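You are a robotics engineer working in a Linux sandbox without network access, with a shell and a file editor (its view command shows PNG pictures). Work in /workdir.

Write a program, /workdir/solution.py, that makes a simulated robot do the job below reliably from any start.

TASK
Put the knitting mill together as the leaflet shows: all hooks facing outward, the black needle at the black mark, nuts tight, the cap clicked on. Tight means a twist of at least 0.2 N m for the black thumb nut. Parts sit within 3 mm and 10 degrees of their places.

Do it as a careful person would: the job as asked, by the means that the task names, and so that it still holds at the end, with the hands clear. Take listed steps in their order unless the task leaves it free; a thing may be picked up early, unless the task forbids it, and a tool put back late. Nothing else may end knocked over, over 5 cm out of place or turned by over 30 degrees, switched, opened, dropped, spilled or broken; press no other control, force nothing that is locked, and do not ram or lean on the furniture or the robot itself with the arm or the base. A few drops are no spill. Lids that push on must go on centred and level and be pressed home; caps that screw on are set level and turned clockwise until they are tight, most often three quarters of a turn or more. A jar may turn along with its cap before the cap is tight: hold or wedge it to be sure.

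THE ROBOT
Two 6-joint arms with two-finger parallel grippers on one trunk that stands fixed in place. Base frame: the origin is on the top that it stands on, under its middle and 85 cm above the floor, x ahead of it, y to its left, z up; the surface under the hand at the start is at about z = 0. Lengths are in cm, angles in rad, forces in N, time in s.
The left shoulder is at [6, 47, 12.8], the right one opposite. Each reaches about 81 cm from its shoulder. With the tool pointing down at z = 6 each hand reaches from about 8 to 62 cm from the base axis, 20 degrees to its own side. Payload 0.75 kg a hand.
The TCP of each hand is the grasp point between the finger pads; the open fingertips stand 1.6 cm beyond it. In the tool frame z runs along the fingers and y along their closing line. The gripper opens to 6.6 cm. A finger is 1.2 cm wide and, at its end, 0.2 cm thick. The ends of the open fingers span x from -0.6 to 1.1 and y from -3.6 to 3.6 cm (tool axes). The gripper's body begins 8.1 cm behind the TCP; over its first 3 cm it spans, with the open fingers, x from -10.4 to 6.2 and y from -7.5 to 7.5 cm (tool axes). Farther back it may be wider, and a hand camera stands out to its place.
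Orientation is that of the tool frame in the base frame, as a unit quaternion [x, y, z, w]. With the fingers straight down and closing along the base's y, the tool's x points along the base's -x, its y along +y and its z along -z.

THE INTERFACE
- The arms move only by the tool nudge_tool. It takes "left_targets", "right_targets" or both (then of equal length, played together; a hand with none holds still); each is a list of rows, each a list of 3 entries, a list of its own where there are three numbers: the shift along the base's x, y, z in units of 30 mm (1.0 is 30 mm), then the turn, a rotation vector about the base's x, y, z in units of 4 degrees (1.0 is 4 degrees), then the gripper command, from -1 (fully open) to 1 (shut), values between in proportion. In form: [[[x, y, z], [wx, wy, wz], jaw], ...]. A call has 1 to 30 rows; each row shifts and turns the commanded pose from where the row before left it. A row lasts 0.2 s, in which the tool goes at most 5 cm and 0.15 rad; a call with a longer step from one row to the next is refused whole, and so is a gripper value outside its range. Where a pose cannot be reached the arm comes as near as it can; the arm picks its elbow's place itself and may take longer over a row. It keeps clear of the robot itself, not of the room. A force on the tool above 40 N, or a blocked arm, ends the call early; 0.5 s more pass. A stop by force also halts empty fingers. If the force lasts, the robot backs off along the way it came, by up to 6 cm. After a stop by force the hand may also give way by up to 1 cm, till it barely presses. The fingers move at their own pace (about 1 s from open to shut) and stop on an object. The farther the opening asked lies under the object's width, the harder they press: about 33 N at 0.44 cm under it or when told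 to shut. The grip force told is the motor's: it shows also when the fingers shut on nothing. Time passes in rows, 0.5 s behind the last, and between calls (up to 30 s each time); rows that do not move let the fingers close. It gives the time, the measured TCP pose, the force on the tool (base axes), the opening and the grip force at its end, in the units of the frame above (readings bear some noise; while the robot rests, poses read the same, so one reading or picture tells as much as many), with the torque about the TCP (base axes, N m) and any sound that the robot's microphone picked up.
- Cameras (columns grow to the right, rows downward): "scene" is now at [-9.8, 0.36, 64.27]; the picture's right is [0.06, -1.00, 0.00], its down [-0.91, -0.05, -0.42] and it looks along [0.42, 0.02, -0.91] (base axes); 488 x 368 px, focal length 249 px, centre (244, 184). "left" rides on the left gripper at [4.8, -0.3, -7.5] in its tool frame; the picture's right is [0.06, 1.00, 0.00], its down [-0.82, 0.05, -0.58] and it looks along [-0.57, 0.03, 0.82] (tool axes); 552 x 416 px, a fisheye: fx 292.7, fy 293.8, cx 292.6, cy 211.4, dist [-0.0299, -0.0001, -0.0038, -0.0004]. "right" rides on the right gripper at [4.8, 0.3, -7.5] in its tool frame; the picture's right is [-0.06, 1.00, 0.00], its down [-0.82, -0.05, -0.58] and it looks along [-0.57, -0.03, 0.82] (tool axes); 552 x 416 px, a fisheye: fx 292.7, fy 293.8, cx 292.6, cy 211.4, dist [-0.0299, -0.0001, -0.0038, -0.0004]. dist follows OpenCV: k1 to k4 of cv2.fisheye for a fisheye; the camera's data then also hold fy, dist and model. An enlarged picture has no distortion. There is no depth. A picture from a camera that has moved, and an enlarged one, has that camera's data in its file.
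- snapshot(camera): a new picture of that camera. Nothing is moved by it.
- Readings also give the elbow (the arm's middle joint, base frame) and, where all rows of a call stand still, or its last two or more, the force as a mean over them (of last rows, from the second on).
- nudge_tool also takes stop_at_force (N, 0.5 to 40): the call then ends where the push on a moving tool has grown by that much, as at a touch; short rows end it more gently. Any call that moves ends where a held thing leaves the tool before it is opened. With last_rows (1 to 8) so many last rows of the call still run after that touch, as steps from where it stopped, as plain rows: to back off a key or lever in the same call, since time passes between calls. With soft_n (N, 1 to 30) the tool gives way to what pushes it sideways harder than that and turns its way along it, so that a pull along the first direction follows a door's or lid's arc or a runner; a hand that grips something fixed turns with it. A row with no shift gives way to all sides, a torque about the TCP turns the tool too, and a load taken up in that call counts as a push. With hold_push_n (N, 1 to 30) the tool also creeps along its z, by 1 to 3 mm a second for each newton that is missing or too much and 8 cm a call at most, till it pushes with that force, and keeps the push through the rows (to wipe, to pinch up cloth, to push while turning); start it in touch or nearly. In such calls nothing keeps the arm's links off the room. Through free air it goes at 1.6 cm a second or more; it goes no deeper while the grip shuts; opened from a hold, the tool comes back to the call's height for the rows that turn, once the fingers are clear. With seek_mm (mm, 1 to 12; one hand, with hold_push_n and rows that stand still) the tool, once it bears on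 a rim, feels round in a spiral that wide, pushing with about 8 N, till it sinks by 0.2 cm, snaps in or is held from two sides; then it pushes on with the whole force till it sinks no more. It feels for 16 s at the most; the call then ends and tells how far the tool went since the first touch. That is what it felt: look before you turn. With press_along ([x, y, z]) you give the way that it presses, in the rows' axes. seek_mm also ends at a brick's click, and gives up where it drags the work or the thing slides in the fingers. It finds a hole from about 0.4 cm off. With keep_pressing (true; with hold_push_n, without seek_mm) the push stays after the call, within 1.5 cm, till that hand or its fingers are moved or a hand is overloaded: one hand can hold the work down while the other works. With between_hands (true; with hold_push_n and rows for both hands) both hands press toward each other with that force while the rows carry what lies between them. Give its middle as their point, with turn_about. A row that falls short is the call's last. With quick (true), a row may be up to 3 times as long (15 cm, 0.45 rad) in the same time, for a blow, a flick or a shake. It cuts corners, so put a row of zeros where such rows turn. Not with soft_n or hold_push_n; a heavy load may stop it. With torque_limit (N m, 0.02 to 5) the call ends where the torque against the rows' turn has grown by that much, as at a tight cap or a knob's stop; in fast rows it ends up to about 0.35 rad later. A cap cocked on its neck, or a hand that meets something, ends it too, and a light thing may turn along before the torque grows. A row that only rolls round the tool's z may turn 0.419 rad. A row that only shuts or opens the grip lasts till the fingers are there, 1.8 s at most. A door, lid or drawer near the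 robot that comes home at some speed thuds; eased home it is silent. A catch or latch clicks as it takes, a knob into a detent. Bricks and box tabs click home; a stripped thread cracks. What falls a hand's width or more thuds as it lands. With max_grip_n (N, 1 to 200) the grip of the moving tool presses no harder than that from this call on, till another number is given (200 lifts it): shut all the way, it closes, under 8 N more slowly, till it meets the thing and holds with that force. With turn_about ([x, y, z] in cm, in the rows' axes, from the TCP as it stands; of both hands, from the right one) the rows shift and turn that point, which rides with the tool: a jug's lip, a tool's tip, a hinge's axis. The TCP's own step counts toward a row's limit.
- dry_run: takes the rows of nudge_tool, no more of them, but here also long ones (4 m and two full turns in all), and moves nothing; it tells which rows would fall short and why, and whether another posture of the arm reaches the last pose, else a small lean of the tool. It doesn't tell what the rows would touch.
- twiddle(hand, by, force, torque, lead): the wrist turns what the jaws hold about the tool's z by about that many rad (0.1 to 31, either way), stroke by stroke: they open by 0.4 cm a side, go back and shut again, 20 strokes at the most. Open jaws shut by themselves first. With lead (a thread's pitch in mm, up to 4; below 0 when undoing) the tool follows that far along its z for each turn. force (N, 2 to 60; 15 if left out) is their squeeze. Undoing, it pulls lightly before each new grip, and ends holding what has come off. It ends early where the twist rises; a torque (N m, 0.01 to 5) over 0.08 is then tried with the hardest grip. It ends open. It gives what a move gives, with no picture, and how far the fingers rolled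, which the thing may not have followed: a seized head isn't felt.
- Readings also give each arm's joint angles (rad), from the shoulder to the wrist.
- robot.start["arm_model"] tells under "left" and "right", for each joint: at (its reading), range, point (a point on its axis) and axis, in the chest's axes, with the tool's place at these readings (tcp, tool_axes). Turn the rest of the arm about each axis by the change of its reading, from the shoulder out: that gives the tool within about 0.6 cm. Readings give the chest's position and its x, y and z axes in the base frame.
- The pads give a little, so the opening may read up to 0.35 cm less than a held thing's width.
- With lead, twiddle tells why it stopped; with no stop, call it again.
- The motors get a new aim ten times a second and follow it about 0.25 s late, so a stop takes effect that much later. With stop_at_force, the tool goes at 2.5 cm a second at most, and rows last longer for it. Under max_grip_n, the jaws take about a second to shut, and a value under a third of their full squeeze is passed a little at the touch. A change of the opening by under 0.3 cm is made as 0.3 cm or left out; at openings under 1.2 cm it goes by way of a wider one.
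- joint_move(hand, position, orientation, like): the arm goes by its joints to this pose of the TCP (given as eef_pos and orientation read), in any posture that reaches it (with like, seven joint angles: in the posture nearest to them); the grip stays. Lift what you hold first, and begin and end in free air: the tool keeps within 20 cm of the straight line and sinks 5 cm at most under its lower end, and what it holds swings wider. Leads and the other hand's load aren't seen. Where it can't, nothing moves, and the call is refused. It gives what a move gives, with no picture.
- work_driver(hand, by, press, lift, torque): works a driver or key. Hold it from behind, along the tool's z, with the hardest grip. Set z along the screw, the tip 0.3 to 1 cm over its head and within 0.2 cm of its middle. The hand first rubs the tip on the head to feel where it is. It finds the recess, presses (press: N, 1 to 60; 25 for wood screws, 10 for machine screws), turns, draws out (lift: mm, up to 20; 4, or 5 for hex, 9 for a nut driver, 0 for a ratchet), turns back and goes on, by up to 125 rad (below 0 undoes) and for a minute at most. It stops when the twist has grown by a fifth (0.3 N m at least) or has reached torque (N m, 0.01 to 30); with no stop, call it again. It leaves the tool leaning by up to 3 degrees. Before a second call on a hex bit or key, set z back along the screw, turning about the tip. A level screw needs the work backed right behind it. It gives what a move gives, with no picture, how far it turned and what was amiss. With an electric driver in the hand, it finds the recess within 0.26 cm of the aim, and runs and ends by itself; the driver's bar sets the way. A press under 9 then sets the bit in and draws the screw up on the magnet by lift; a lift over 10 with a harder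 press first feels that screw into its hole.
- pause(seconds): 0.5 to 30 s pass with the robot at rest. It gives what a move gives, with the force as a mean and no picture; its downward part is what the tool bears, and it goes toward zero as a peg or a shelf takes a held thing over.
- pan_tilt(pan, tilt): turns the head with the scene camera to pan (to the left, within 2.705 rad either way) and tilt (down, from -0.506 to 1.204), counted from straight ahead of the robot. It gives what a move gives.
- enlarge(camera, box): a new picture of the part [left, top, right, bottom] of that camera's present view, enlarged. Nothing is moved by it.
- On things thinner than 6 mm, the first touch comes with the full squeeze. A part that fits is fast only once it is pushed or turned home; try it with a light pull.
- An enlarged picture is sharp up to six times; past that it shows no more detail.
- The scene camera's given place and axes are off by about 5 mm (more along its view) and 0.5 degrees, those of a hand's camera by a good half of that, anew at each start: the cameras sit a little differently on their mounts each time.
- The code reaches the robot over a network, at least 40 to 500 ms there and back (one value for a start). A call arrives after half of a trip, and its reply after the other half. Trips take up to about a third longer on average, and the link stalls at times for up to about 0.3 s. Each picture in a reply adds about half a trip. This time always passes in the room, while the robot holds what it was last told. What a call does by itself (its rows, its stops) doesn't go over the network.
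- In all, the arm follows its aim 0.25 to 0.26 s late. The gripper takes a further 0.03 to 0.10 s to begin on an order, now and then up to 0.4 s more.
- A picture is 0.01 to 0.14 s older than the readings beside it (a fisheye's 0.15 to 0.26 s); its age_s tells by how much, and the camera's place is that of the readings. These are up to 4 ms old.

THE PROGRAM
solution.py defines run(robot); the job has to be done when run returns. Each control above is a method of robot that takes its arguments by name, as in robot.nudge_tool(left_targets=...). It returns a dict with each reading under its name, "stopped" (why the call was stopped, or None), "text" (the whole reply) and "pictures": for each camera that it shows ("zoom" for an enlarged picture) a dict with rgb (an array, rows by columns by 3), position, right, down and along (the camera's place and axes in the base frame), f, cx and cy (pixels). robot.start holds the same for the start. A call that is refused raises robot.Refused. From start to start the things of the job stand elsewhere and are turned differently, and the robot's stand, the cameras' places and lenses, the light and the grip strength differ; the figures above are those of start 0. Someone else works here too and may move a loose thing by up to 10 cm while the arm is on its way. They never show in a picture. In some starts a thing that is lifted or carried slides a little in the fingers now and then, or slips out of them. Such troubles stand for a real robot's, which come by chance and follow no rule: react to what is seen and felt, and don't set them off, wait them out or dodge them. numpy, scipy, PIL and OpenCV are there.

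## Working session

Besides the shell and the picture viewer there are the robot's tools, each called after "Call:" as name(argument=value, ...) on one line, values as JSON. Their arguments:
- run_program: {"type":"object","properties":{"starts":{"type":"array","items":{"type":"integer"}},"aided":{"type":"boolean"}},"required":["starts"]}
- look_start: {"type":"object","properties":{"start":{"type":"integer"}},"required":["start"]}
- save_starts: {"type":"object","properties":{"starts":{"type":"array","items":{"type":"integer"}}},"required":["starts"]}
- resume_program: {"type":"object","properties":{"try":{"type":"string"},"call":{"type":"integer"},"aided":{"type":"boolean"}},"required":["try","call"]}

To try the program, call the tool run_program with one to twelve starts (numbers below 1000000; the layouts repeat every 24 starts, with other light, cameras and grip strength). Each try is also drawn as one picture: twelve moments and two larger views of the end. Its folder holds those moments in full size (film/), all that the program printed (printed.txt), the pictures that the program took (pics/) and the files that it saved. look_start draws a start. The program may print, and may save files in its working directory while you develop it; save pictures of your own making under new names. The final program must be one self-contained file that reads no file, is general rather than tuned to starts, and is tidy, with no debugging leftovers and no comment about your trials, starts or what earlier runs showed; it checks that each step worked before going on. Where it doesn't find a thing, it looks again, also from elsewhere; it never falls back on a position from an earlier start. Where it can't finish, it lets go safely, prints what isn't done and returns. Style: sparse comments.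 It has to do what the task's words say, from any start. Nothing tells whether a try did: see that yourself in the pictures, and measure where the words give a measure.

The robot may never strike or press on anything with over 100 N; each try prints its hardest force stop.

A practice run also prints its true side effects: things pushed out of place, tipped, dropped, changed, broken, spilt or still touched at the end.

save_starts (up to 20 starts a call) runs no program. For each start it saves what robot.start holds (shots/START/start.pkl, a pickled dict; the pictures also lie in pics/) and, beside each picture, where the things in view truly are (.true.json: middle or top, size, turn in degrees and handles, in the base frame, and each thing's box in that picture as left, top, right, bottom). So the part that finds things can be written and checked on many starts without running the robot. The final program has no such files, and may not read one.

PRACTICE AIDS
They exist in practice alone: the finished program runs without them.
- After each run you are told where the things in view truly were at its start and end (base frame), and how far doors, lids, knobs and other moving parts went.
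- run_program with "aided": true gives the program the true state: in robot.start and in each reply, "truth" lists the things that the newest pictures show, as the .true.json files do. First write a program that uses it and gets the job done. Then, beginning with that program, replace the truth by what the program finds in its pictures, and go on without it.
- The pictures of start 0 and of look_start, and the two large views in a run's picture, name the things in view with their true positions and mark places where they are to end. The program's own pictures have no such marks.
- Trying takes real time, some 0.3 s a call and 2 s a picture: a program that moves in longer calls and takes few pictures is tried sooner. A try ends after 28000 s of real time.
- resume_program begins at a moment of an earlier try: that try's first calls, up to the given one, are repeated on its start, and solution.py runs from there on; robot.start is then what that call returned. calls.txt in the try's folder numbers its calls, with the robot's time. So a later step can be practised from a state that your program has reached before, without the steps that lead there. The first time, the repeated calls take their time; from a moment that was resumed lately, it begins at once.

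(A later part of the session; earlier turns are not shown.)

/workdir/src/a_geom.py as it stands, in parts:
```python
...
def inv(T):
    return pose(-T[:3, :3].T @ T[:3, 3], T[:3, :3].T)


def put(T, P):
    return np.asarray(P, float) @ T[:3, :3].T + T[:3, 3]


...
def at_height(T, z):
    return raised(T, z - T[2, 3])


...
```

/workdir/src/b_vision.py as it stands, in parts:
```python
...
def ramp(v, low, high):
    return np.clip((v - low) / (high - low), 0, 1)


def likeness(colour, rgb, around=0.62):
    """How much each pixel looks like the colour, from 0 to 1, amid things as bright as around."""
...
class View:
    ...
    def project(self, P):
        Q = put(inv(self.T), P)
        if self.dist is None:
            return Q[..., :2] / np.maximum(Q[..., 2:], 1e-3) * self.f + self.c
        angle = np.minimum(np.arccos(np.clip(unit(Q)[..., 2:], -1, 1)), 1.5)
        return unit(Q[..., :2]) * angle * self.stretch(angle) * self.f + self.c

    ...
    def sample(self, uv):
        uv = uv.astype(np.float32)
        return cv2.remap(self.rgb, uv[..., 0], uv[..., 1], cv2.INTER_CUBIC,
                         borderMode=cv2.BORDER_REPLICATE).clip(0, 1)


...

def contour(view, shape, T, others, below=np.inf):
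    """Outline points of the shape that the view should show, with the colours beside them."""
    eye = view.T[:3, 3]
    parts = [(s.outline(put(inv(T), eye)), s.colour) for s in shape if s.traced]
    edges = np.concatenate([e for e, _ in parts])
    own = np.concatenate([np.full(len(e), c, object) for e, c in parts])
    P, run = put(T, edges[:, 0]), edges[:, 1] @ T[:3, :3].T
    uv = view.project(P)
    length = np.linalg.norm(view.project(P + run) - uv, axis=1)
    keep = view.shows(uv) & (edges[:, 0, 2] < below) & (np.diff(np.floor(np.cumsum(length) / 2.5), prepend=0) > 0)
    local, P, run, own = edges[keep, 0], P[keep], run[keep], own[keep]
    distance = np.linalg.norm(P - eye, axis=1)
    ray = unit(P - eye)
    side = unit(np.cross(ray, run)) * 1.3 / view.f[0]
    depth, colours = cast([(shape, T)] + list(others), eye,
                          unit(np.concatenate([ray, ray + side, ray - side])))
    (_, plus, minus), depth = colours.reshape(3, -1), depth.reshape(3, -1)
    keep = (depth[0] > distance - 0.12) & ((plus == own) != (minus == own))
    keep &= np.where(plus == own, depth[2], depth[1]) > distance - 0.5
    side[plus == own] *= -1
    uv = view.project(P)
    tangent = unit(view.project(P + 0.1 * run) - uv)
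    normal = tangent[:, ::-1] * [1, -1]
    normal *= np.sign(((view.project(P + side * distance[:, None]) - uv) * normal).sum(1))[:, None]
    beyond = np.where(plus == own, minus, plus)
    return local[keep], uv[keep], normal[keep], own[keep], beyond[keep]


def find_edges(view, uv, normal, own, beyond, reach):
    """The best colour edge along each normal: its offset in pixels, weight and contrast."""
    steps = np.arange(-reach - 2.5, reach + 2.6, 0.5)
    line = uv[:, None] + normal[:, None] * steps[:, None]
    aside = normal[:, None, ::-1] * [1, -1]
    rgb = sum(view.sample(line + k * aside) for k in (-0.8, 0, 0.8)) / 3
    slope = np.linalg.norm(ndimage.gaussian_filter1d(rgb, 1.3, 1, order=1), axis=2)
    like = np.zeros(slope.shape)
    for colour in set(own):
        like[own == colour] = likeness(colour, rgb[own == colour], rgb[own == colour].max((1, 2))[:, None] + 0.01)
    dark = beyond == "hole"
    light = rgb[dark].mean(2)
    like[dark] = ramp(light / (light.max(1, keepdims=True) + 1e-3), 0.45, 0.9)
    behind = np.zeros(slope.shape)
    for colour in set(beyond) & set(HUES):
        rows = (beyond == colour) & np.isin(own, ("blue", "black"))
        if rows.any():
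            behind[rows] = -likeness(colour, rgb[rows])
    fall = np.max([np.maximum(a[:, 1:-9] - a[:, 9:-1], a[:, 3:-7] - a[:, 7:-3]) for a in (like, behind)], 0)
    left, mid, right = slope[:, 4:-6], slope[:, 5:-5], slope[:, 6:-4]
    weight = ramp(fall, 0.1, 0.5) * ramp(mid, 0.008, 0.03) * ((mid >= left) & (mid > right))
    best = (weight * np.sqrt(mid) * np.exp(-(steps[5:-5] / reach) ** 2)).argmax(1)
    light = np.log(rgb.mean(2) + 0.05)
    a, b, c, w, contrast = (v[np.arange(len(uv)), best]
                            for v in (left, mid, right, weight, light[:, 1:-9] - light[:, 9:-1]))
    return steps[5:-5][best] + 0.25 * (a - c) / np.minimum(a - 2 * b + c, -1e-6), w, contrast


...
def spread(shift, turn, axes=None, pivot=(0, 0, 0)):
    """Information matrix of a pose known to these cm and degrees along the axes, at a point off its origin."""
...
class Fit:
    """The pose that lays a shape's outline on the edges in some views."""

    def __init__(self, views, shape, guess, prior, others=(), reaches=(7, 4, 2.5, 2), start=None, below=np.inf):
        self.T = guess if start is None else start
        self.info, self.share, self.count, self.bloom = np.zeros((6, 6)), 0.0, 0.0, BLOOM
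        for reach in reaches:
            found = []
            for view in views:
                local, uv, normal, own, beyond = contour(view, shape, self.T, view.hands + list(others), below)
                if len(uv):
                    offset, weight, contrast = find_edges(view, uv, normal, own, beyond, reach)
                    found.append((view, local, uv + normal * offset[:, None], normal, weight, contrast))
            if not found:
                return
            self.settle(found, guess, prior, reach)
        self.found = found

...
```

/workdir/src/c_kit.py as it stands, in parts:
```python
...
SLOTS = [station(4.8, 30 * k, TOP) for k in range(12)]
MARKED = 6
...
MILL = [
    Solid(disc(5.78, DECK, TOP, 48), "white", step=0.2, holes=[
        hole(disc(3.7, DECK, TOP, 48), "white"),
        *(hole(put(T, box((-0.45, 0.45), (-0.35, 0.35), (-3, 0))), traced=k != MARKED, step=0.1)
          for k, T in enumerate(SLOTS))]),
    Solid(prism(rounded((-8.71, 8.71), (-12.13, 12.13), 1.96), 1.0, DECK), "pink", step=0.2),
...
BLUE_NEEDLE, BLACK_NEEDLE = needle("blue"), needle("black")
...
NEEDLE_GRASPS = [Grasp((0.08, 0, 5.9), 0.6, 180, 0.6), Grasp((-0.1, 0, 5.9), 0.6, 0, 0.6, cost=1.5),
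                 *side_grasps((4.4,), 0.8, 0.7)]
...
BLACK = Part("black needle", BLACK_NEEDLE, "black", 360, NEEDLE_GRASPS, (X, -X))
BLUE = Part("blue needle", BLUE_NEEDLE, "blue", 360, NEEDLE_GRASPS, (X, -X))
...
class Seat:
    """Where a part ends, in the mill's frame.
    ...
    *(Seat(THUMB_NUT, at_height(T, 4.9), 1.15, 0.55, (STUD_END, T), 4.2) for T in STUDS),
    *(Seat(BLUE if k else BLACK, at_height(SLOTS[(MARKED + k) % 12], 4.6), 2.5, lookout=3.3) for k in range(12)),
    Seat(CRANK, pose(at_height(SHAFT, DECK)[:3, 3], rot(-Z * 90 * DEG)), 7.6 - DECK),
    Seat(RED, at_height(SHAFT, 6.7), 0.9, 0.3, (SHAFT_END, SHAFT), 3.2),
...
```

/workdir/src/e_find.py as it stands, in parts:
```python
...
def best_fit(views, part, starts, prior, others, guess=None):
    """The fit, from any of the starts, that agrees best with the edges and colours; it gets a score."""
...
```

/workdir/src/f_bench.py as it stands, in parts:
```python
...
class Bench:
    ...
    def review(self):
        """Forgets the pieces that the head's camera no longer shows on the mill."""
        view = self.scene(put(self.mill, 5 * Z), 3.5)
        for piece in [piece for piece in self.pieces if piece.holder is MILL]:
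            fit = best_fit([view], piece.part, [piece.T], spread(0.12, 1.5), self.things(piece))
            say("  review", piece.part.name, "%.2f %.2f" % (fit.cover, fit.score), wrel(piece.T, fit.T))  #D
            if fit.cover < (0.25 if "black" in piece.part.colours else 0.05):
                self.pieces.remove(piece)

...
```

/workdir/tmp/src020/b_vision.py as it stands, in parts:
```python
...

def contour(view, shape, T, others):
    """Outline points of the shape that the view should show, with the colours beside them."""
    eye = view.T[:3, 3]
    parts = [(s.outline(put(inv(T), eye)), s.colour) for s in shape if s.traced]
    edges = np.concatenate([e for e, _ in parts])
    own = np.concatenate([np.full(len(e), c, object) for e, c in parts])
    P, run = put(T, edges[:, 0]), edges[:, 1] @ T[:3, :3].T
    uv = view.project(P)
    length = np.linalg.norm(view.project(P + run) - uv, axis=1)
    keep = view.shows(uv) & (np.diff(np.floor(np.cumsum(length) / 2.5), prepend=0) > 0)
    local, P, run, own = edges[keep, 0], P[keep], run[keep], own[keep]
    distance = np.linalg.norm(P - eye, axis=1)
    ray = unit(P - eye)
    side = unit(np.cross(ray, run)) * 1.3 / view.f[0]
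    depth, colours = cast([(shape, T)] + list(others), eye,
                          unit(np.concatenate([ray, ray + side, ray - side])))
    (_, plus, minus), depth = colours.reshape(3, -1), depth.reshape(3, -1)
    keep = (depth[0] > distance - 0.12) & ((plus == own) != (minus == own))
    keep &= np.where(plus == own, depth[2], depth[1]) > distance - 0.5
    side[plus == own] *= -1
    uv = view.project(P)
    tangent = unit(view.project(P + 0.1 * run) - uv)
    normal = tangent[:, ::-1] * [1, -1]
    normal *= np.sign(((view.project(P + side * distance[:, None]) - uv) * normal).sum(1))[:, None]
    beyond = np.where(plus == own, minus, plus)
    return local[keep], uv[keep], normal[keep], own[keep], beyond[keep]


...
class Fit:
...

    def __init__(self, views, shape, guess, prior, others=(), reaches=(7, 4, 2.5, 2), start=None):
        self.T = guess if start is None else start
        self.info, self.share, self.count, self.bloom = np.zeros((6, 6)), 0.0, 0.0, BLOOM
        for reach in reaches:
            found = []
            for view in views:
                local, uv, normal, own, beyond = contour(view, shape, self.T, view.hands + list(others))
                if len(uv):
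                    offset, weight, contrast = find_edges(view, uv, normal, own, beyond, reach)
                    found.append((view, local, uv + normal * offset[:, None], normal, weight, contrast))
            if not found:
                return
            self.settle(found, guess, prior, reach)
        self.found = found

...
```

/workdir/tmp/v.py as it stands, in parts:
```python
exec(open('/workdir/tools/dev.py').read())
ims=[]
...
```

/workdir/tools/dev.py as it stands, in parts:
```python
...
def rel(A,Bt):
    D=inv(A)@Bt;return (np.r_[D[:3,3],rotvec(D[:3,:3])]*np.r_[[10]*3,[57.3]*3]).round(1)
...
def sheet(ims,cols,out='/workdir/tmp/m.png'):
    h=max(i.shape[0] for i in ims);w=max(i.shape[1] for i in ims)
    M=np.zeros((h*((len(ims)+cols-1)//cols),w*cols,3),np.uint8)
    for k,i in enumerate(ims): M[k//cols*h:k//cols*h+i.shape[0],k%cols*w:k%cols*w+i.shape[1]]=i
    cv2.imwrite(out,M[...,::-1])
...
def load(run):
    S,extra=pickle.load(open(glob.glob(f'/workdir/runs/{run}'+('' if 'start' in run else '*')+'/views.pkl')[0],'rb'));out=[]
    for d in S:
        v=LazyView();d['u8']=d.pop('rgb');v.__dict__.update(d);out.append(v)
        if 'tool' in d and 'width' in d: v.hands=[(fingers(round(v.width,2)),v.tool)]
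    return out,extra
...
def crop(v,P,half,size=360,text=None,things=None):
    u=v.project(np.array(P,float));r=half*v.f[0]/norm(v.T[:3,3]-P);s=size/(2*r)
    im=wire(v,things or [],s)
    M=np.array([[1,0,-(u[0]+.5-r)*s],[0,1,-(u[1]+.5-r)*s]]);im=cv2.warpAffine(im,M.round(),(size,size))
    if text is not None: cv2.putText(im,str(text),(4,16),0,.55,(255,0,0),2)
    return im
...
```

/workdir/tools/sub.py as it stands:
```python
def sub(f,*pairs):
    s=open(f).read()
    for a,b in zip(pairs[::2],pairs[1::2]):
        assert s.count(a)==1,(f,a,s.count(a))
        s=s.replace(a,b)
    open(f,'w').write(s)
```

View /workdir/tmp/m.png

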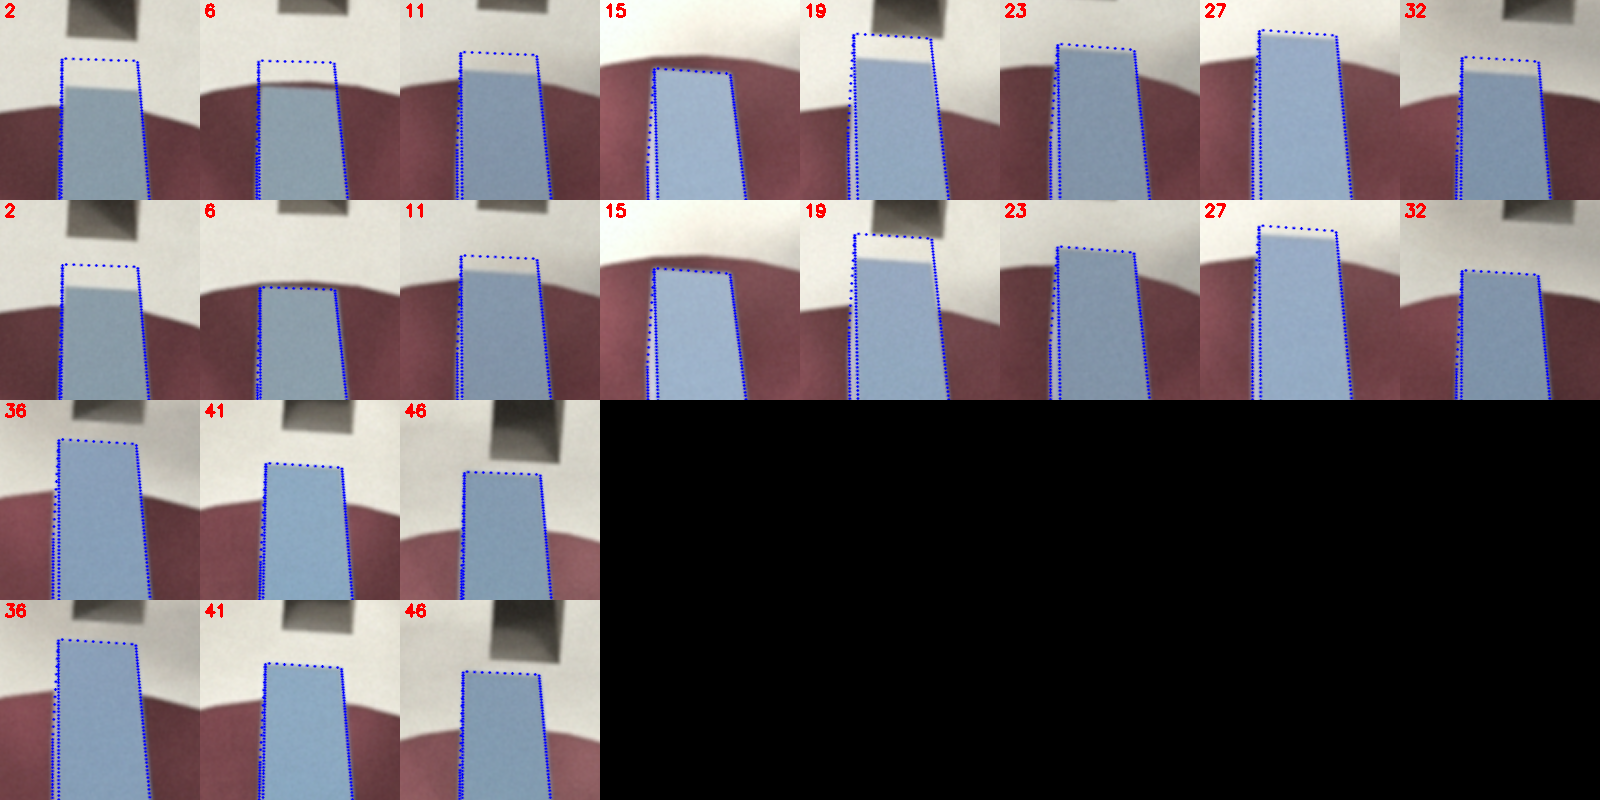

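```bash
cd /workdir && cat > tmp/a.py <<'E'
exec(open('tools/dev.py').read())
V,_=load('023_start2')
for i in (2,11,19,27):
    v=V[i];tool=v.tool;T=tool@inv(NEEDLE_GRASPS[0].T)
    uv=v.project(put(T,[.4,0,.3]))+np.c_[np.zeros(13),np.arange(-30,31,5)]
    rgb=v.sample(uv[None])
    print(i,(rgb[0]*255).astype(int).tolist());print(likeness('blue',rgb),likeness('white',rgb))
    local,uv,normal,own,beyond=contour(v,BLUE_NEEDLE,T,v.hands+[(MILL,v.mill)],1.5)
    k=abs(normal[:,1])>.8
    print(beyond[k],find_edges(v,uv[k],normal[k],own[k],beyond[k],18)[:2])
E
python3 tmp/a.py
```

```text
2 [[84, 78, 70], [103, 96, 89], [117, 111, 102], [222, 220, 210], [222, 221, 209], [221, 218, 209], [224, 223, 211], [223, 221, 213], [138, 156, 167], [138, 155, 167], [138, 156, 169], [136, 156, 168], [135, 153, 166]]
[[0.    0.    0.    0.    0.    0.    0.    0.    0.331 0.152 0.357 0.654 0.41 ]] [[0.    0.016 0.245 1.    1.    1.    1.    1.    0.887 0.913 0.838 0.788 0.818]]
['white' 'white' 'white' 'white' 'white' 'white' 'white' 'white' 'white' 'white'] (array([  -2.105, -334.147,   -7.137,  -17.528,  104.254, -704.021,   25.979,  -17.94 , -245.525,  354.886]), array([0.   , 0.   , 0.082, 0.   , 0.   , 0.   , 0.   , 0.   , 0.   , 0.   ]))
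11 [[179, 174, 165], [216, 215, 203], [214, 210, 200], [206, 203, 192], [203, 198, 187], [203, 197, 186], [144, 155, 167], [132, 150, 170], [131, 149, 168], [134, 153, 171], [130, 150, 168], [132, 149, 168], [129, 148, 168]]
[[0.    0.    0.    0.    0.    0.    0.    0.21  0.357 0.39  0.649 0.232 0.545]] [[1.    1.    1.    1.    1.    1.    1.    0.583 0.575 0.6   0.534 0.604 0.482]]
['white' 'white' 'white' 'white' 'white' 'white' 'white' 'white' 'white' 'white'] (array([ 713.812, -271.395,    1.017,  -18.247, -129.359,  -17.374,    0.977,  -18.285,  -15.17 ,  -18.163]), array([0.   , 0.   , 0.214, 0.   , 0.   , 0.002, 0.105, 0.   , 0.   , 0.   ]))
19 [[79, 73, 65], [102, 96, 86], [121, 116, 105], [236, 233, 219], [233, 229, 216], [162, 173, 189], [152, 170, 193], [150, 169, 193], [147, 166, 189], [147, 166, 191], [148, 167, 191], [147, 167, 189], [146, 166, 189]]
[[0.    0.    0.    0.    0.    0.    0.044 0.221 0.108 0.132 0.165 0.328 0.408]] [[0.    0.006 0.308 1.    1.    1.    0.633 0.55  0.581 0.519 0.536 0.56  0.511]]
['white' 'white' 'white' 'white' 'white' 'white' 'white' 'white' 'white' 'white'] (array([-187.65 ,  -18.519,  -17.682,  -18.377,  -16.194, -272.563,  -18.532,  -19.284,  868.502,  -18.692]), array([0., 0., 0., 0., 0., 0., 0., 0., 0., 0.]))
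27 [[241, 237, 225], [238, 233, 221], [232, 230, 217], [154, 170, 192], [154, 171, 197], [152, 172, 197], [151, 171, 196], [152, 171, 197], [148, 170, 194], [148, 169, 194], [148, 170, 195], [146, 169, 193], [147, 169, 193]]
[[0.    0.    0.    0.    0.    0.22  0.151 0.083 0.548 0.436 0.5   0.713 0.563]] [[1.    1.    1.    0.726 0.581 0.51  0.523 0.516 0.464 0.451 0.418 0.393 0.442]]
['pink' 'pink' 'pink' 'pink' 'pink' 'pink' 'pink' 'pink' 'pink' 'pink'] (array([ 175.22 ,  209.622,   57.271,  560.54 ,  -18.041,  209.915,  -20.448, -150.898, -251.059, -202.465]), array([0., 0., 0., 0., 0., 0., 0., 0., 0., 0.]))
```

```bash
cd /workdir && cat > tmp/e.py <<'E'
exec(open('tools/sub.py').read())
sub('src/b_vision.py','''    fall = np.max([np.maximum(a[:, 1:-9] - a[:, 9:-1], a[:, 3:-7] - a[:, 7:-3]) for a in (like, behind)], 0)
''','''    cool = ramp((rgb[..., 2] - rgb[..., 0]) / (rgb.max(2) + 0.03), 0, 0.16) * ((own == "blue") & (beyond != ""))[:, None]
    fall = np.max([np.maximum(a[:, 1:-9] - a[:, 9:-1], a[:, 3:-7] - a[:, 7:-3]) for a in (like, behind, cool)], 0)
''')
E
python3 tmp/e.py
cat > tmp/a.py <<'E'
exec(open('tools/dev.py').read())
V,_=load(sys.argv[1])
ims=[]
for i,v in enumerate(V):
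    if 'needle' in v.tag and V[i-1].tag=='wide':
        part=BLUE if 'blue' in v.tag else BLACK
        tool=v.tool;T=tool@inv(NEEDLE_GRASPS[0].T);others=[(MILL,v.mill)]
        lever=T[:3,:3]@NEEDLE_GRASPS[0].centre
        f=best_fit([v],part,[T],spread([0.1,0.06,0.1],[0.5,2,1.2],tool,lever),others)
        g=Fit([v],part.shape,f.T,spread([0.02,0.02,0.02],[0.7,3,0.3],tool,lever),others,(18,10,5,3),below=1.5)
        print(i,v.side,'%.2f %.2f'%(f.share,g.share),rel(T,f.T),rel(T,g.T),'%.0f'%g.count)
        ims+=[np.concatenate([crop(v,put(T,[.4,0,.9]),.8,160,i,[(part.shape,x.T)]) for x in (f,g)])]
sheet(ims[:33],11)
E
python3 tmp/a.py 023_start2; cp tmp/m.png tmp/m1.png; python3 tmp/a.py 022_start10
```

```text
2 left 0.61 0.95 [-1.  -0.2  0.5  0.4  0.8  0.1] [-1.  -0.2  0.5  0.5  0.8 -0. ] 43
6 left 0.63 0.95 [-1.   0.   0.8  0.7  1.   0.3] [-1.   0.1  0.8  0.8  0.9  0.3] 42
11 left 0.64 0.95 [ 0.8  0.   1.7  0.8 -0.2 -0.3] [ 0.8  0.1  1.7  0.9 -0.2 -0.4] 42
15 left 0.65 0.95 [ 0.9  0.7  1.9  1.5 -0.2 -0.7] [ 0.9  0.8  2.   1.6 -0.2 -0.8] 42
19 left 0.63 0.92 [ 1.8  0.7  2.2  1.5 -1.  -0.8] [ 1.8  0.7  2.2  1.5 -1.  -0.9] 42
23 left 0.62 0.94 [ 2.8  0.6  2.4  1.3 -2.  -0.8] [ 2.8  0.6  2.4  1.4 -2.  -0.9] 43
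27 left 0.66 0.96 [ 4.1  0.5  2.6  1.2 -3.2 -0.5] [ 4.1  0.5  2.6  1.3 -3.2 -0.6] 44
32 left 0.67 0.94 [ 0.7  0.   1.8  0.7 -0.  -0.2] [ 0.7  0.1  1.9  0.8 -0.  -0.3] 43
36 left 0.65 0.90 [ 3.5  0.5  2.3  1.2 -2.7 -0.3] [ 3.5  0.5  2.3  1.2 -2.7 -0.4] 42
41 left 0.67 0.93 [ 1.  -0.2  0.9  0.5  0.1 -0.1] [ 1.  -0.2  0.9  0.5  0.1 -0.2] 42
46 left 0.65 0.97 [ 0.5 -0.2  1.3  0.5  0.1 -0. ] [ 0.5 -0.2  1.3  0.5  0.1 -0. ] 43
53 left 0.51 0.78 [ 0.   0.2  0.  -0.2 -1.4  3. ] [ 0.1  0.2  0.  -0.2 -1.4  3.1] 32
57 right 0.62 0.82 [ 0.3 -0.8  0.7 -0.9 -0.3  0.8] [ 0.3 -0.9  0.7 -1.1 -0.3  0.8] 35
61 right 0.50 0.80 [ 0.4 -1.1  1.  -1.3 -0.3 -0.3] [ 0.4 -1.1  1.  -1.4 -0.3 -0. ] 36
63 right 0.62 0.89 [ 3.6 -0.1  1.5 -0.3 -3.5  0. ] [ 3.6 -0.2  1.6 -0.4 -3.5  0.2] 42
67 right 0.75 0.85 [ 1.3 -0.1  0.7 -0.2 -0.   0.5] [ 1.3 -0.1  0.7 -0.2  0.   0.5] 38
71 right 0.78 0.92 [ 0.8  0.1  0.8 -0.1 -0.  -0.1] [ 0.8  0.1  0.8 -0.1  0.  -0.1] 29
75 right 0.71 0.95 [ 0.9 -0.1 -0.3 -0.4 -0.3  0. ] [ 0.9 -0.1 -0.3 -0.4 -0.3  0.1] 42
79 right 0.67 0.94 [ 0.8 -0.2  0.5 -0.4 -0.3  0.1] [ 0.8 -0.2  0.6 -0.5 -0.3  0.2] 42
83 left 0.57 0.93 [-0.3 -0.2 -1.2 -0.6  0.3 -0.7] [-0.4 -0.2 -1.2 -0.5  0.3 -0.7] 41
85 left 0.67 0.90 [-0.2  1.7 -0.9  1.2  0.3  0.2] [-0.2  1.7 -0.9  1.2  0.3  0.1] 40
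89 left 0.59 0.94 [-0.1 -0.1  0.3 -0.5  0.  -0.4] [-0.1 -0.1  0.3 -0.5  0.  -0.4] 41
91 left 0.68 0.97 [ 1.1  2.2  1.   1.8 -0.9 -0.2] [ 1.1  2.2  1.   1.8 -0.9 -0.3] 43
95 left 0.56 0.90 [-1.6  0.  -0.1 -0.3 -0.2 -1. ] [-1.6  0.1 -0.1 -0.2 -0.1 -1. ] 40
97 left 0.58 0.85 [ 1.7  1.8  1.4  1.3 -2.1  0.3] [ 1.7  1.8  1.4  1.3 -2.1  0.2] 39
101 left 0.66 0.95 [-0.3  0.5  1.2 -0.   0.3  0.3] [-0.3  0.5  1.3  0.   0.3  0.2] 43
105 left 0.63 0.87 [-0.4  0.  -0.2 -0.3 -0.  -0.9] [-0.4  0.1 -0.2 -0.2  0.  -0.9] 38
```

View /workdir/tmp/m1.png

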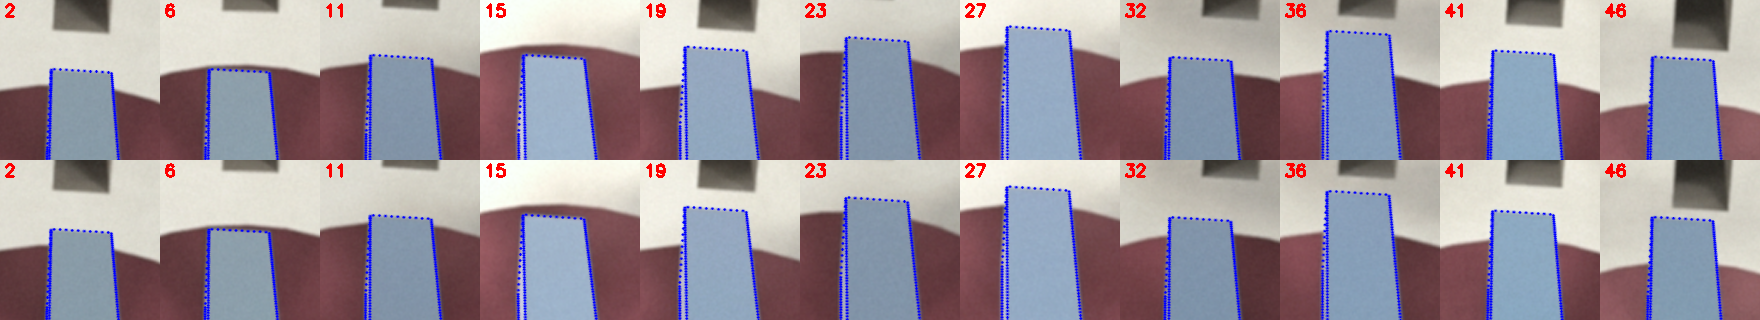

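View /workdir/tmp/m.png

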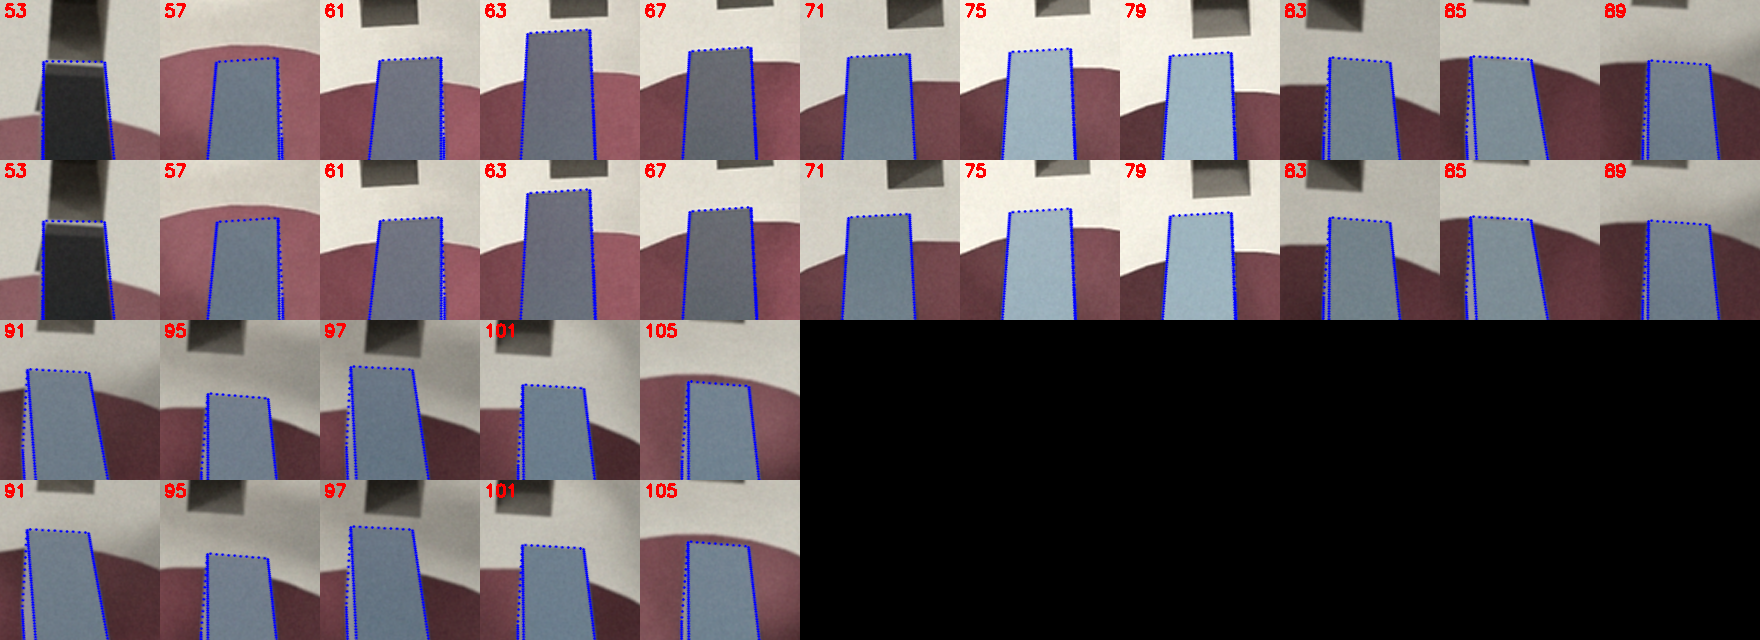

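```bash
cd /workdir && cat > tmp/e.py <<'E'
exec(open('tools/sub.py').read())
sub('src/b_vision.py',''', start=None, below=np.inf):''',''', start=None):''',
'''view.hands + list(others), below)''','''view.hands + list(others))''',
'def contour(view, shape, T, others, below=np.inf):','def contour(view, shape, T, others):',
''' & (edges[:, 0, 2] < below)''','')
sub('src/c_kit.py','''    *(Seat(BLUE if k else BLACK, at_height(SLOTS[(MARKED + k) % 12], 4.6), 2.5, lookout=3.3) for k in range(12)),
''','''    Seat(BLACK, at_height(SLOTS[MARKED], 4.6), 2.5, lookout=5.0),
    *(Seat(BLUE, at_height(T, 4.6), 2.5, lookout=3.3) for T in SLOTS[MARKED + 1:] + SLOTS[:MARKED]),
''')
E
python3 tmp/e.py; cat exp/e22.py; ./mk.sh exp/e22.py
```

```text
def body(B,robot):
    B.prepare()
    B.assemble()
    say('DONE',len(B.open_seats()),'t',robot.t,'calls',robot.n)
    B.scene();B.scene(B.mill[:3,3]+4*Z,4)
run=guarded(body)
```

Call:
run_program(starts=[0,2,10,12,14,19])

```text
start 0: the program ran to its end; ended at 158 s after 109 calls; force stops 0; side effects: none; picture: runs/024_start0/film.png
truly, at the start (base frame, cm): yellow gear ring middle [32.4, 31.1, 1.4], turned -71.0 degrees; teal clamp ring middle [24.8, -24.0, 1.4], turned -50.0 degrees; black hook needle middle [11.0, 21.4, 4.5], turned -180.0 degrees; blue hook needle middle [11.0, 17.8, 4.5], turned -180.0 degrees; blue hook needle middle [11.0, 14.2, 4.5], turned -180.0 degrees; blue hook needle middle [11.0, -14.2, 4.5], turned -180.0 degrees; blue hook needle middle [11.0, -17.8, 4.5], turned -180.0 degrees; blue hook needle middle [11.0, -21.4, 4.5], turned -180.0 degrees; blue hook needle middle [11.0, -25.0, 4.5], turned -180.0 degrees; blue hook needle middle [11.0, -28.6, 4.5], turned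 -180.0 degrees; blue hook needle middle [11.0, -32.2, 4.5], turned -180.0 degrees; blue hook needle middle [11.0, 32.2, 4.5], turned -180.0 degrees; blue hook needle middle [11.0, 28.6, 4.5], turned -180.0 degrees; blue hook needle middle [11.0, 25.0, 4.5], turned -180.0 degrees; white crank wheel middle [10.9, -2.8, 4.2], turned -90.0 degrees; green yarn guide middle [19.4, 24.0, 1.5], turned -78.0 degrees
truly, at the end (base frame, cm): yellow gear ring middle [32.4, 31.1, 1.4], turned -71.0 degrees; teal clamp ring middle [24.8, -24.0, 1.4], turned -50.0 degrees; black hook needle middle [11.0, 21.4, 4.5], turned -180.0 degrees; blue hook needle middle [11.0, 17.8, 4.5], turned -180.0 degrees; blue hook needle middle [11.0, 14.2, 4.5], turned -180.0 degrees; blue hook needle middle [11.0, -14.2, 4.5], turned -180.0 degrees; blue hook needle middle [11.0, -17.8, 4.5], turned -180.0 degrees; blue hook needle middle [11.0, -21.4, 4.5], turned -180.0 degrees; blue hook needle middle [11.0, -25.0, 4.5], turned -180.0 degrees; blue hook needle middle [11.0, -28.6, 4.5], turned -180.0 degrees; blue hook needle middle [11.0, -32.2, 4.5], turned -180.0 degrees; blue hook needle middle [11.0, 32.2, 4.5], turned -180.0 degrees; blue hook needle middle [11.0, 28.6, 4.5], turned -180.0 degrees; blue hook needle middle [11.0, 25.0, 4.5], turned -180.0 degrees; white crank wheel middle [10.9, -2.8, 4.2], turned -90.0 degrees; green yarn guide middle [19.4, 24.0, 1.5], turned -78.0 degrees
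Traceback (most recent call last):
  File "solution.py", line 1812, in run
    try: body(B,robot)
         ~~~~^^^^^^^^^
  File "solution.py", line 1844, in body
    B.assemble()
    ~~~~~~~~~~^^
  File "solution.py", line 1751, in assemble
    raise Trouble(f"the {seat.part.name} could not be fitted")
<run_path>.Trouble: the yellow gear ring could not be fitted

start 2: the program ran to its end; ended at 140 s after 109 calls; force stops 0; side effects: none; picture: runs/024_start2/film.png
truly, at the start (base frame, cm): yellow gear ring middle [27.2, 29.3, 1.6], turned 92.0 degrees; teal clamp ring middle [24.8, -24.0, 1.4], turned -50.0 degrees; black hook needle middle [11.0, 21.4, 4.5], turned 180.0 degrees; blue hook needle middle [11.0, 17.8, 4.5], turned 180.0 degrees; blue hook needle middle [11.0, 14.2, 4.5], turned 180.0 degrees; blue hook needle middle [11.0, -14.2, 4.5], turned 180.0 degrees; blue hook needle middle [11.0, -17.8, 4.5], turned 180.0 degrees; blue hook needle middle [11.0, -21.4, 4.5], turned 180.0 degrees; blue hook needle middle [11.0, -25.0, 4.5], turned 180.0 degrees; blue hook needle middle [11.0, -28.6, 4.5], turned 180.0 degrees; blue hook needle middle [11.0, -32.2, 4.5], turned 180.0 degrees; blue hook needle middle [11.0, 32.2, 4.5], turned 180.0 degrees; blue hook needle middle [11.0, 28.6, 4.5], turned 180.0 degrees; blue hook needle middle [11.0, 25.0, 4.5], turned 180.0 degrees; white crank wheel middle [10.9, -2.8, 4.2], turned -90.0 degrees; green yarn guide middle [28.4, 17.2, 1.5], turned 159.0 degrees
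truly, at the end (base frame, cm): yellow gear ring middle [27.2, 29.3, 1.6], turned 92.0 degrees; teal clamp ring middle [24.8, -24.0, 1.4], turned -50.0 degrees; black hook needle middle [11.0, 21.4, 4.5], turned 180.0 degrees; blue hook needle middle [11.0, 17.8, 4.5], turned 180.0 degrees; blue hook needle middle [11.0, 14.2, 4.5], turned 180.0 degrees; blue hook needle middle [11.0, -14.2, 4.5], turned 180.0 degrees; blue hook needle middle [11.0, -17.8, 4.5], turned 180.0 degrees; blue hook needle middle [11.0, -21.4, 4.5], turned 180.0 degrees; blue hook needle middle [11.0, -25.0, 4.5], turned 180.0 degrees; blue hook needle middle [11.0, -28.6, 4.5], turned 180.0 degrees; blue hook needle middle [11.0, -32.2, 4.5], turned 180.0 degrees; blue hook needle middle [11.0, 32.2, 4.5], turned 180.0 degrees; blue hook needle middle [11.0, 28.6, 4.5], turned 180.0 degrees; blue hook needle middle [11.0, 25.0, 4.5], turned 180.0 degrees; white crank wheel middle [10.9, -2.8, 4.2], turned -90.0 degrees; green yarn guide middle [28.4, 17.2, 1.5], turned 159.0 degrees
Traceback (most recent call last):
  File "solution.py", line 1812, in run
    try: body(B,robot)
         ~~~~^^^^^^^^^
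  File "solution.py", line 1844, in body
    B.assemble()
    ~~~~~~~~~~^^
  File "solution.py", line 1751, in assemble
    raise Trouble(f"the {seat.part.name} could not be fitted")
<run_path>.Trouble: the yellow gear ring could not be fitted

start 10: the program ran to its end; ended at 141 s after 103 calls; force stops 0; side effects: none; picture: runs/024_start10/film.png
truly, at the start (base frame, cm): yellow gear ring middle [29.9, 29.2, 1.6], turned 166.0 degrees; teal clamp ring middle [24.8, -24.0, 1.4], turned -50.0 degrees; black hook needle middle [11.0, 21.4, 4.5], turned 180.0 degrees; blue hook needle middle [11.0, 17.8, 4.5], turned 180.0 degrees; blue hook needle middle [11.0, 14.2, 4.5], turned 180.0 degrees; blue hook needle middle [11.0, -17.8, 4.5], turned 180.0 degrees; blue hook needle middle [11.0, -21.4, 4.5], turned 180.0 degrees; blue hook needle middle [11.0, -25.0, 4.5], turned 180.0 degrees; blue hook needle middle [11.0, -28.6, 4.5], turned 180.0 degrees; blue hook needle middle [11.0, -32.2, 4.5], turned 180.0 degrees; blue hook needle middle [11.0, 32.2, 4.5], turned 180.0 degrees; blue hook needle middle [11.0, 28.6, 4.5], turned 180.0 degrees; blue hook needle middle [11.0, 25.0, 4.5], turned 180.0 degrees; white crank wheel middle [10.9, -2.8, 4.2], turned -90.0 degrees; green yarn guide middle [35.3, -7.6, 1.2], turned -14.0 degrees; orange row counter middle [2.1, 19.2, 1.1], turned 119.0 degrees
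truly, at the end (base frame, cm): yellow gear ring middle [29.9, 29.2, 1.6], turned 166.0 degrees; teal clamp ring middle [24.8, -24.0, 1.4], turned -50.0 degrees; black hook needle middle [11.0, 21.4, 4.5], turned 180.0 degrees; blue hook needle middle [11.0, 17.8, 4.5], turned 180.0 degrees; blue hook needle middle [11.0, 14.2, 4.5], turned 180.0 degrees; blue hook needle middle [11.0, -14.2, 4.5], turned 180.0 degrees; blue hook needle middle [11.0, -17.8, 4.5], turned 180.0 degrees; blue hook needle middle [11.0, -21.4, 4.5], turned 180.0 degrees; blue hook needle middle [11.0, -25.0, 4.5], turned 180.0 degrees; blue hook needle middle [11.0, -28.6, 4.5], turned 180.0 degrees; blue hook needle middle [11.0, -32.2, 4.5], turned 180.0 degrees; blue hook needle middle [11.0, 32.2, 4.5], turned 180.0 degrees; blue hook needle middle [11.0, 28.6, 4.5], turned 180.0 degrees; blue hook needle middle [11.0, 25.0, 4.5], turned 180.0 degrees; white crank wheel middle [10.9, -2.8, 4.2], turned -90.0 degrees; green yarn guide middle [35.3, -7.6, 1.2], turned -14.0 degrees
Traceback (most recent call last):
  File "solution.py", line 1812, in run
    try: body(B,robot)
         ~~~~^^^^^^^^^
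  File "solution.py", line 1844, in body
    B.assemble()
    ~~~~~~~~~~^^
  File "solution.py", line 1751, in assemble
    raise Trouble(f"the {seat.part.name} could not be fitted")
<run_path>.Trouble: the yellow gear ring could not be fitted

start 12: the program ran to its end; ended at 173 s after 110 calls; force stops 0; side effects: none; picture: runs/024_start12/film.png
truly, at the start (base frame, cm): yellow gear ring middle [31.5, 31.3, 1.4], turned 103.0 degrees; teal clamp ring middle [24.8, -24.0, 1.4], turned -50.0 degrees; black hook needle middle [11.0, 21.4, 4.5], turned 180.0 degrees; blue hook needle middle [11.0, 17.8, 4.5], turned 180.0 degrees; blue hook needle middle [11.0, 14.2, 4.5], turned 180.0 degrees; blue hook needle middle [11.0, -14.2, 4.5], turned 180.0 degrees; blue hook needle middle [11.0, -17.8, 4.5], turned 180.0 degrees; blue hook needle middle [11.0, -21.4, 4.5], turned 180.0 degrees; blue hook needle middle [11.0, -25.0, 4.5], turned 180.0 degrees; blue hook needle middle [11.0, -28.6, 4.5], turned 180.0 degrees; blue hook needle middle [11.0, -32.2, 4.5], turned 180.0 degrees; blue hook needle middle [11.0, 32.2, 4.5], turned 180.0 degrees; blue hook needle middle [11.0, 28.6, 4.5], turned 180.0 degrees; blue hook needle middle [11.0, 25.0, 4.5], turned 180.0 degrees; white crank wheel middle [10.9, -2.8, 4.2], turned -90.0 degrees; green yarn guide middle [31.5, 15.8, 5.1], turned 180.0 degrees
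truly, at the end (base frame, cm): yellow gear ring middle [31.5, 31.3, 1.4], turned 103.0 degrees; teal clamp ring middle [24.8, -24.0, 1.4], turned -50.0 degrees; black hook needle middle [11.0, 21.4, 4.5], turned 180.0 degrees; blue hook needle middle [11.0, 17.8, 4.5], turned 180.0 degrees; blue hook needle middle [11.0, 14.2, 4.5], turned 180.0 degrees; blue hook needle middle [11.0, -14.2, 4.5], turned 180.0 degrees; blue hook needle middle [11.0, -17.8, 4.5], turned 180.0 degrees; blue hook needle middle [11.0, -21.4, 4.5], turned 180.0 degrees; blue hook needle middle [11.0, -25.0, 4.5], turned 180.0 degrees; blue hook needle middle [11.0, -28.6, 4.5], turned 180.0 degrees; blue hook needle middle [11.0, -32.2, 4.5], turned 180.0 degrees; blue hook needle middle [11.0, 32.2, 4.5], turned 180.0 degrees; blue hook needle middle [11.0, 28.6, 4.5], turned 180.0 degrees; blue hook needle middle [11.0, 25.0, 4.5], turned 180.0 degrees; white crank wheel middle [10.9, -2.8, 4.2], turned -90.0 degrees; green yarn guide middle [31.5, 15.8, 5.1], turned 180.0 degrees
Traceback (most recent call last):
  File "solution.py", line 1812, in run
    try: body(B,robot)
         ~~~~^^^^^^^^^
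  File "solution.py", line 1844, in body
    B.assemble()
    ~~~~~~~~~~^^
  File "solution.py", line 1751, in assemble
    raise Trouble(f"the {seat.part.name} could not be fitted")
<run_path>.Trouble: the yellow gear ring could not be fitted

start 14: the program ran to its end; ended at 152 s after 109 calls; force stops 0; side effects: none; picture: runs/024_start14/film.png
truly, at the start (base frame, cm): yellow gear ring middle [34.6, 27.7, 1.5], turned 45.0 degrees; teal clamp ring middle [24.8, -24.0, 1.4], turned -50.0 degrees; black hook needle middle [11.0, 21.4, 4.5], turned -180.0 degrees; blue hook needle middle [11.0, 17.8, 4.5], turned -180.0 degrees; blue hook needle middle [11.0, 14.2, 4.5], turned -180.0 degrees; blue hook needle middle [11.0, -14.2, 4.5], turned -180.0 degrees; blue hook needle middle [11.0, -17.8, 4.5], turned -180.0 degrees; blue hook needle middle [11.0, -21.4, 4.5], turned -180.0 degrees; blue hook needle middle [11.0, -25.0, 4.5], turned -180.0 degrees; blue hook needle middle [11.0, -28.6, 4.5], turned -180.0 degrees; blue hook needle middle [11.0, -32.2, 4.5], turned -180.0 degrees; blue hook needle middle [11.0, 32.2, 4.5], turned -180.0 degrees; blue hook needle middle [11.0, 28.6, 4.5], turned -180.0 degrees; blue hook needle middle [11.0, 25.0, 4.5], turned -180.0 degrees; white crank wheel middle [10.9, -2.8, 4.2], turned -90.0 degrees; green yarn guide middle [21.5, 22.9, 1.5], turned 38.0 degrees
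truly, at the end (base frame, cm): yellow gear ring middle [34.6, 27.7, 1.5], turned 45.0 degrees; teal clamp ring middle [24.8, -24.0, 1.4], turned -50.0 degrees; black hook needle middle [11.0, 21.4, 4.5], turned -180.0 degrees; blue hook needle middle [11.0, 17.8, 4.5], turned -180.0 degrees; blue hook needle middle [11.0, 14.2, 4.5], turned -180.0 degrees; blue hook needle middle [11.0, -14.2, 4.5], turned -180.0 degrees; blue hook needle middle [11.0, -17.8, 4.5], turned -180.0 degrees; blue hook needle middle [11.0, -21.4, 4.5], turned -180.0 degrees; blue hook needle middle [11.0, -25.0, 4.5], turned -180.0 degrees; blue hook needle middle [11.0, -28.6, 4.5], turned -180.0 degrees; blue hook needle middle [11.0, -32.2, 4.5], turned -180.0 degrees; blue hook needle middle [11.0, 32.2, 4.5], turned -180.0 degrees; blue hook needle middle [11.0, 28.6, 4.5], turned -180.0 degrees; blue hook needle middle [11.0, 25.0, 4.5], turned -180.0 degrees; white crank wheel middle [10.9, -2.8, 4.2], turned -90.0 degrees; green yarn guide middle [21.5, 22.9, 1.5], turned 38.0 degrees
Traceback (most recent call last):
  File "solution.py", line 1812, in run
    try: body(B,robot)
         ~~~~^^^^^^^^^
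  File "solution.py", line 1844, in body
    B.assemble()
    ~~~~~~~~~~^^
  File "solution.py", line 1751, in assemble
    raise Trouble(f"the {seat.part.name} could not be fitted")
<run_path>.Trouble: the yellow gear ring could not be fitted

start 19: the program ran to its end; ended at 141 s after 115 calls; force stops 0; side effects: none; picture: runs/024_start19/film.png
truly, at the start (base frame, cm): yellow gear ring middle [31.4, 29.2, 1.5], turned 96.0 degrees; teal clamp ring middle [24.8, -24.0, 1.4], turned -50.0 degrees; black hook needle middle [11.0, 21.4, 4.5], turned -180.0 degrees; blue hook needle middle [11.0, 17.8, 4.5], turned -180.0 degrees; blue hook needle middle [11.0, 14.2, 4.5], turned -180.0 degrees; blue hook needle middle [11.0, -14.2, 4.5], turned -180.0 degrees; blue hook needle middle [11.0, -17.8, 4.5], turned -180.0 degrees; blue hook needle middle [11.0, -21.4, 4.5], turned -180.0 degrees; blue hook needle middle [11.0, -25.0, 4.5], turned -180.0 degrees; blue hook needle middle [11.0, -28.6, 4.5], turned -180.0 degrees; blue hook needle middle [11.0, -32.2, 4.5], turned -180.0 degrees; blue hook needle middle [11.0, 32.2, 4.5], turned -180.0 degrees; blue hook needle middle [11.0, 28.6, 4.5], turned -180.0 degrees; blue hook needle middle [11.0, 25.0, 4.5], turned -180.0 degrees; white crank wheel middle [10.9, -2.8, 4.2], turned -90.0 degrees; green yarn guide middle [21.9, 17.2, 1.5], turned 171.0 degrees
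truly, at the end (base frame, cm): yellow gear ring middle [31.4, 29.2, 1.5], turned 96.0 degrees; teal clamp ring middle [24.8, -24.0, 1.4], turned -50.0 degrees; black hook needle middle [11.0, 21.4, 4.5], turned -180.0 degrees; blue hook needle middle [11.0, 17.8, 4.5], turned -180.0 degrees; blue hook needle middle [11.0, 14.2, 4.5], turned -180.0 degrees; blue hook needle middle [11.0, -14.2, 4.5], turned -180.0 degrees; blue hook needle middle [11.0, -17.8, 4.5], turned -180.0 degrees; blue hook needle middle [11.0, -21.4, 4.5], turned -180.0 degrees; blue hook needle middle [11.0, -25.0, 4.5], turned -180.0 degrees; blue hook needle middle [11.0, -28.6, 4.5], turned -180.0 degrees; blue hook needle middle [11.0, -32.2, 4.5], turned -180.0 degrees; blue hook needle middle [11.0, 32.2, 4.5], turned -180.0 degrees; blue hook needle middle [11.0, 28.6, 4.5], turned -180.0 degrees; blue hook needle middle [11.0, 25.0, 4.5], turned -180.0 degrees; white crank wheel middle [10.9, -2.8, 4.2], turned -90.0 degrees; green yarn guide middle [21.9, 17.2, 1.5], turned 171.0 degrees
Traceback (most recent call last):
  File "solution.py", line 1812, in run
    try: body(B,robot)
         ~~~~^^^^^^^^^
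  File "solution.py", line 1844, in body
    B.assemble()
    ~~~~~~~~~~^^
  File "solution.py", line 1751, in assemble
    raise Trouble(f"the {seat.part.name} could not be fitted")
<run_path>.Trouble: the yellow gear ring could not be fitted
```

```bash
cd /workdir && grep -A12 -m2 '^==' runs/024_start2/log.txt | cut -c1-200 | head -50; grep '!!' runs/024_start2/log.txt | cut -c1-200
```

```text
!! no grip is found for the yellow gear ring t 100.0 call 49 [[], []]
!! no grip is found for the yellow gear ring t 100.0 call 61 [[], []]
!! no grip is found for the yellow gear ring t 100.0 call 73 [[], []]
!! no grip is found for the yellow gear ring t 100.0 call 85 [[], []]
!! no grip is found for the yellow gear ring t 100.0 call 97 [[], []]
```

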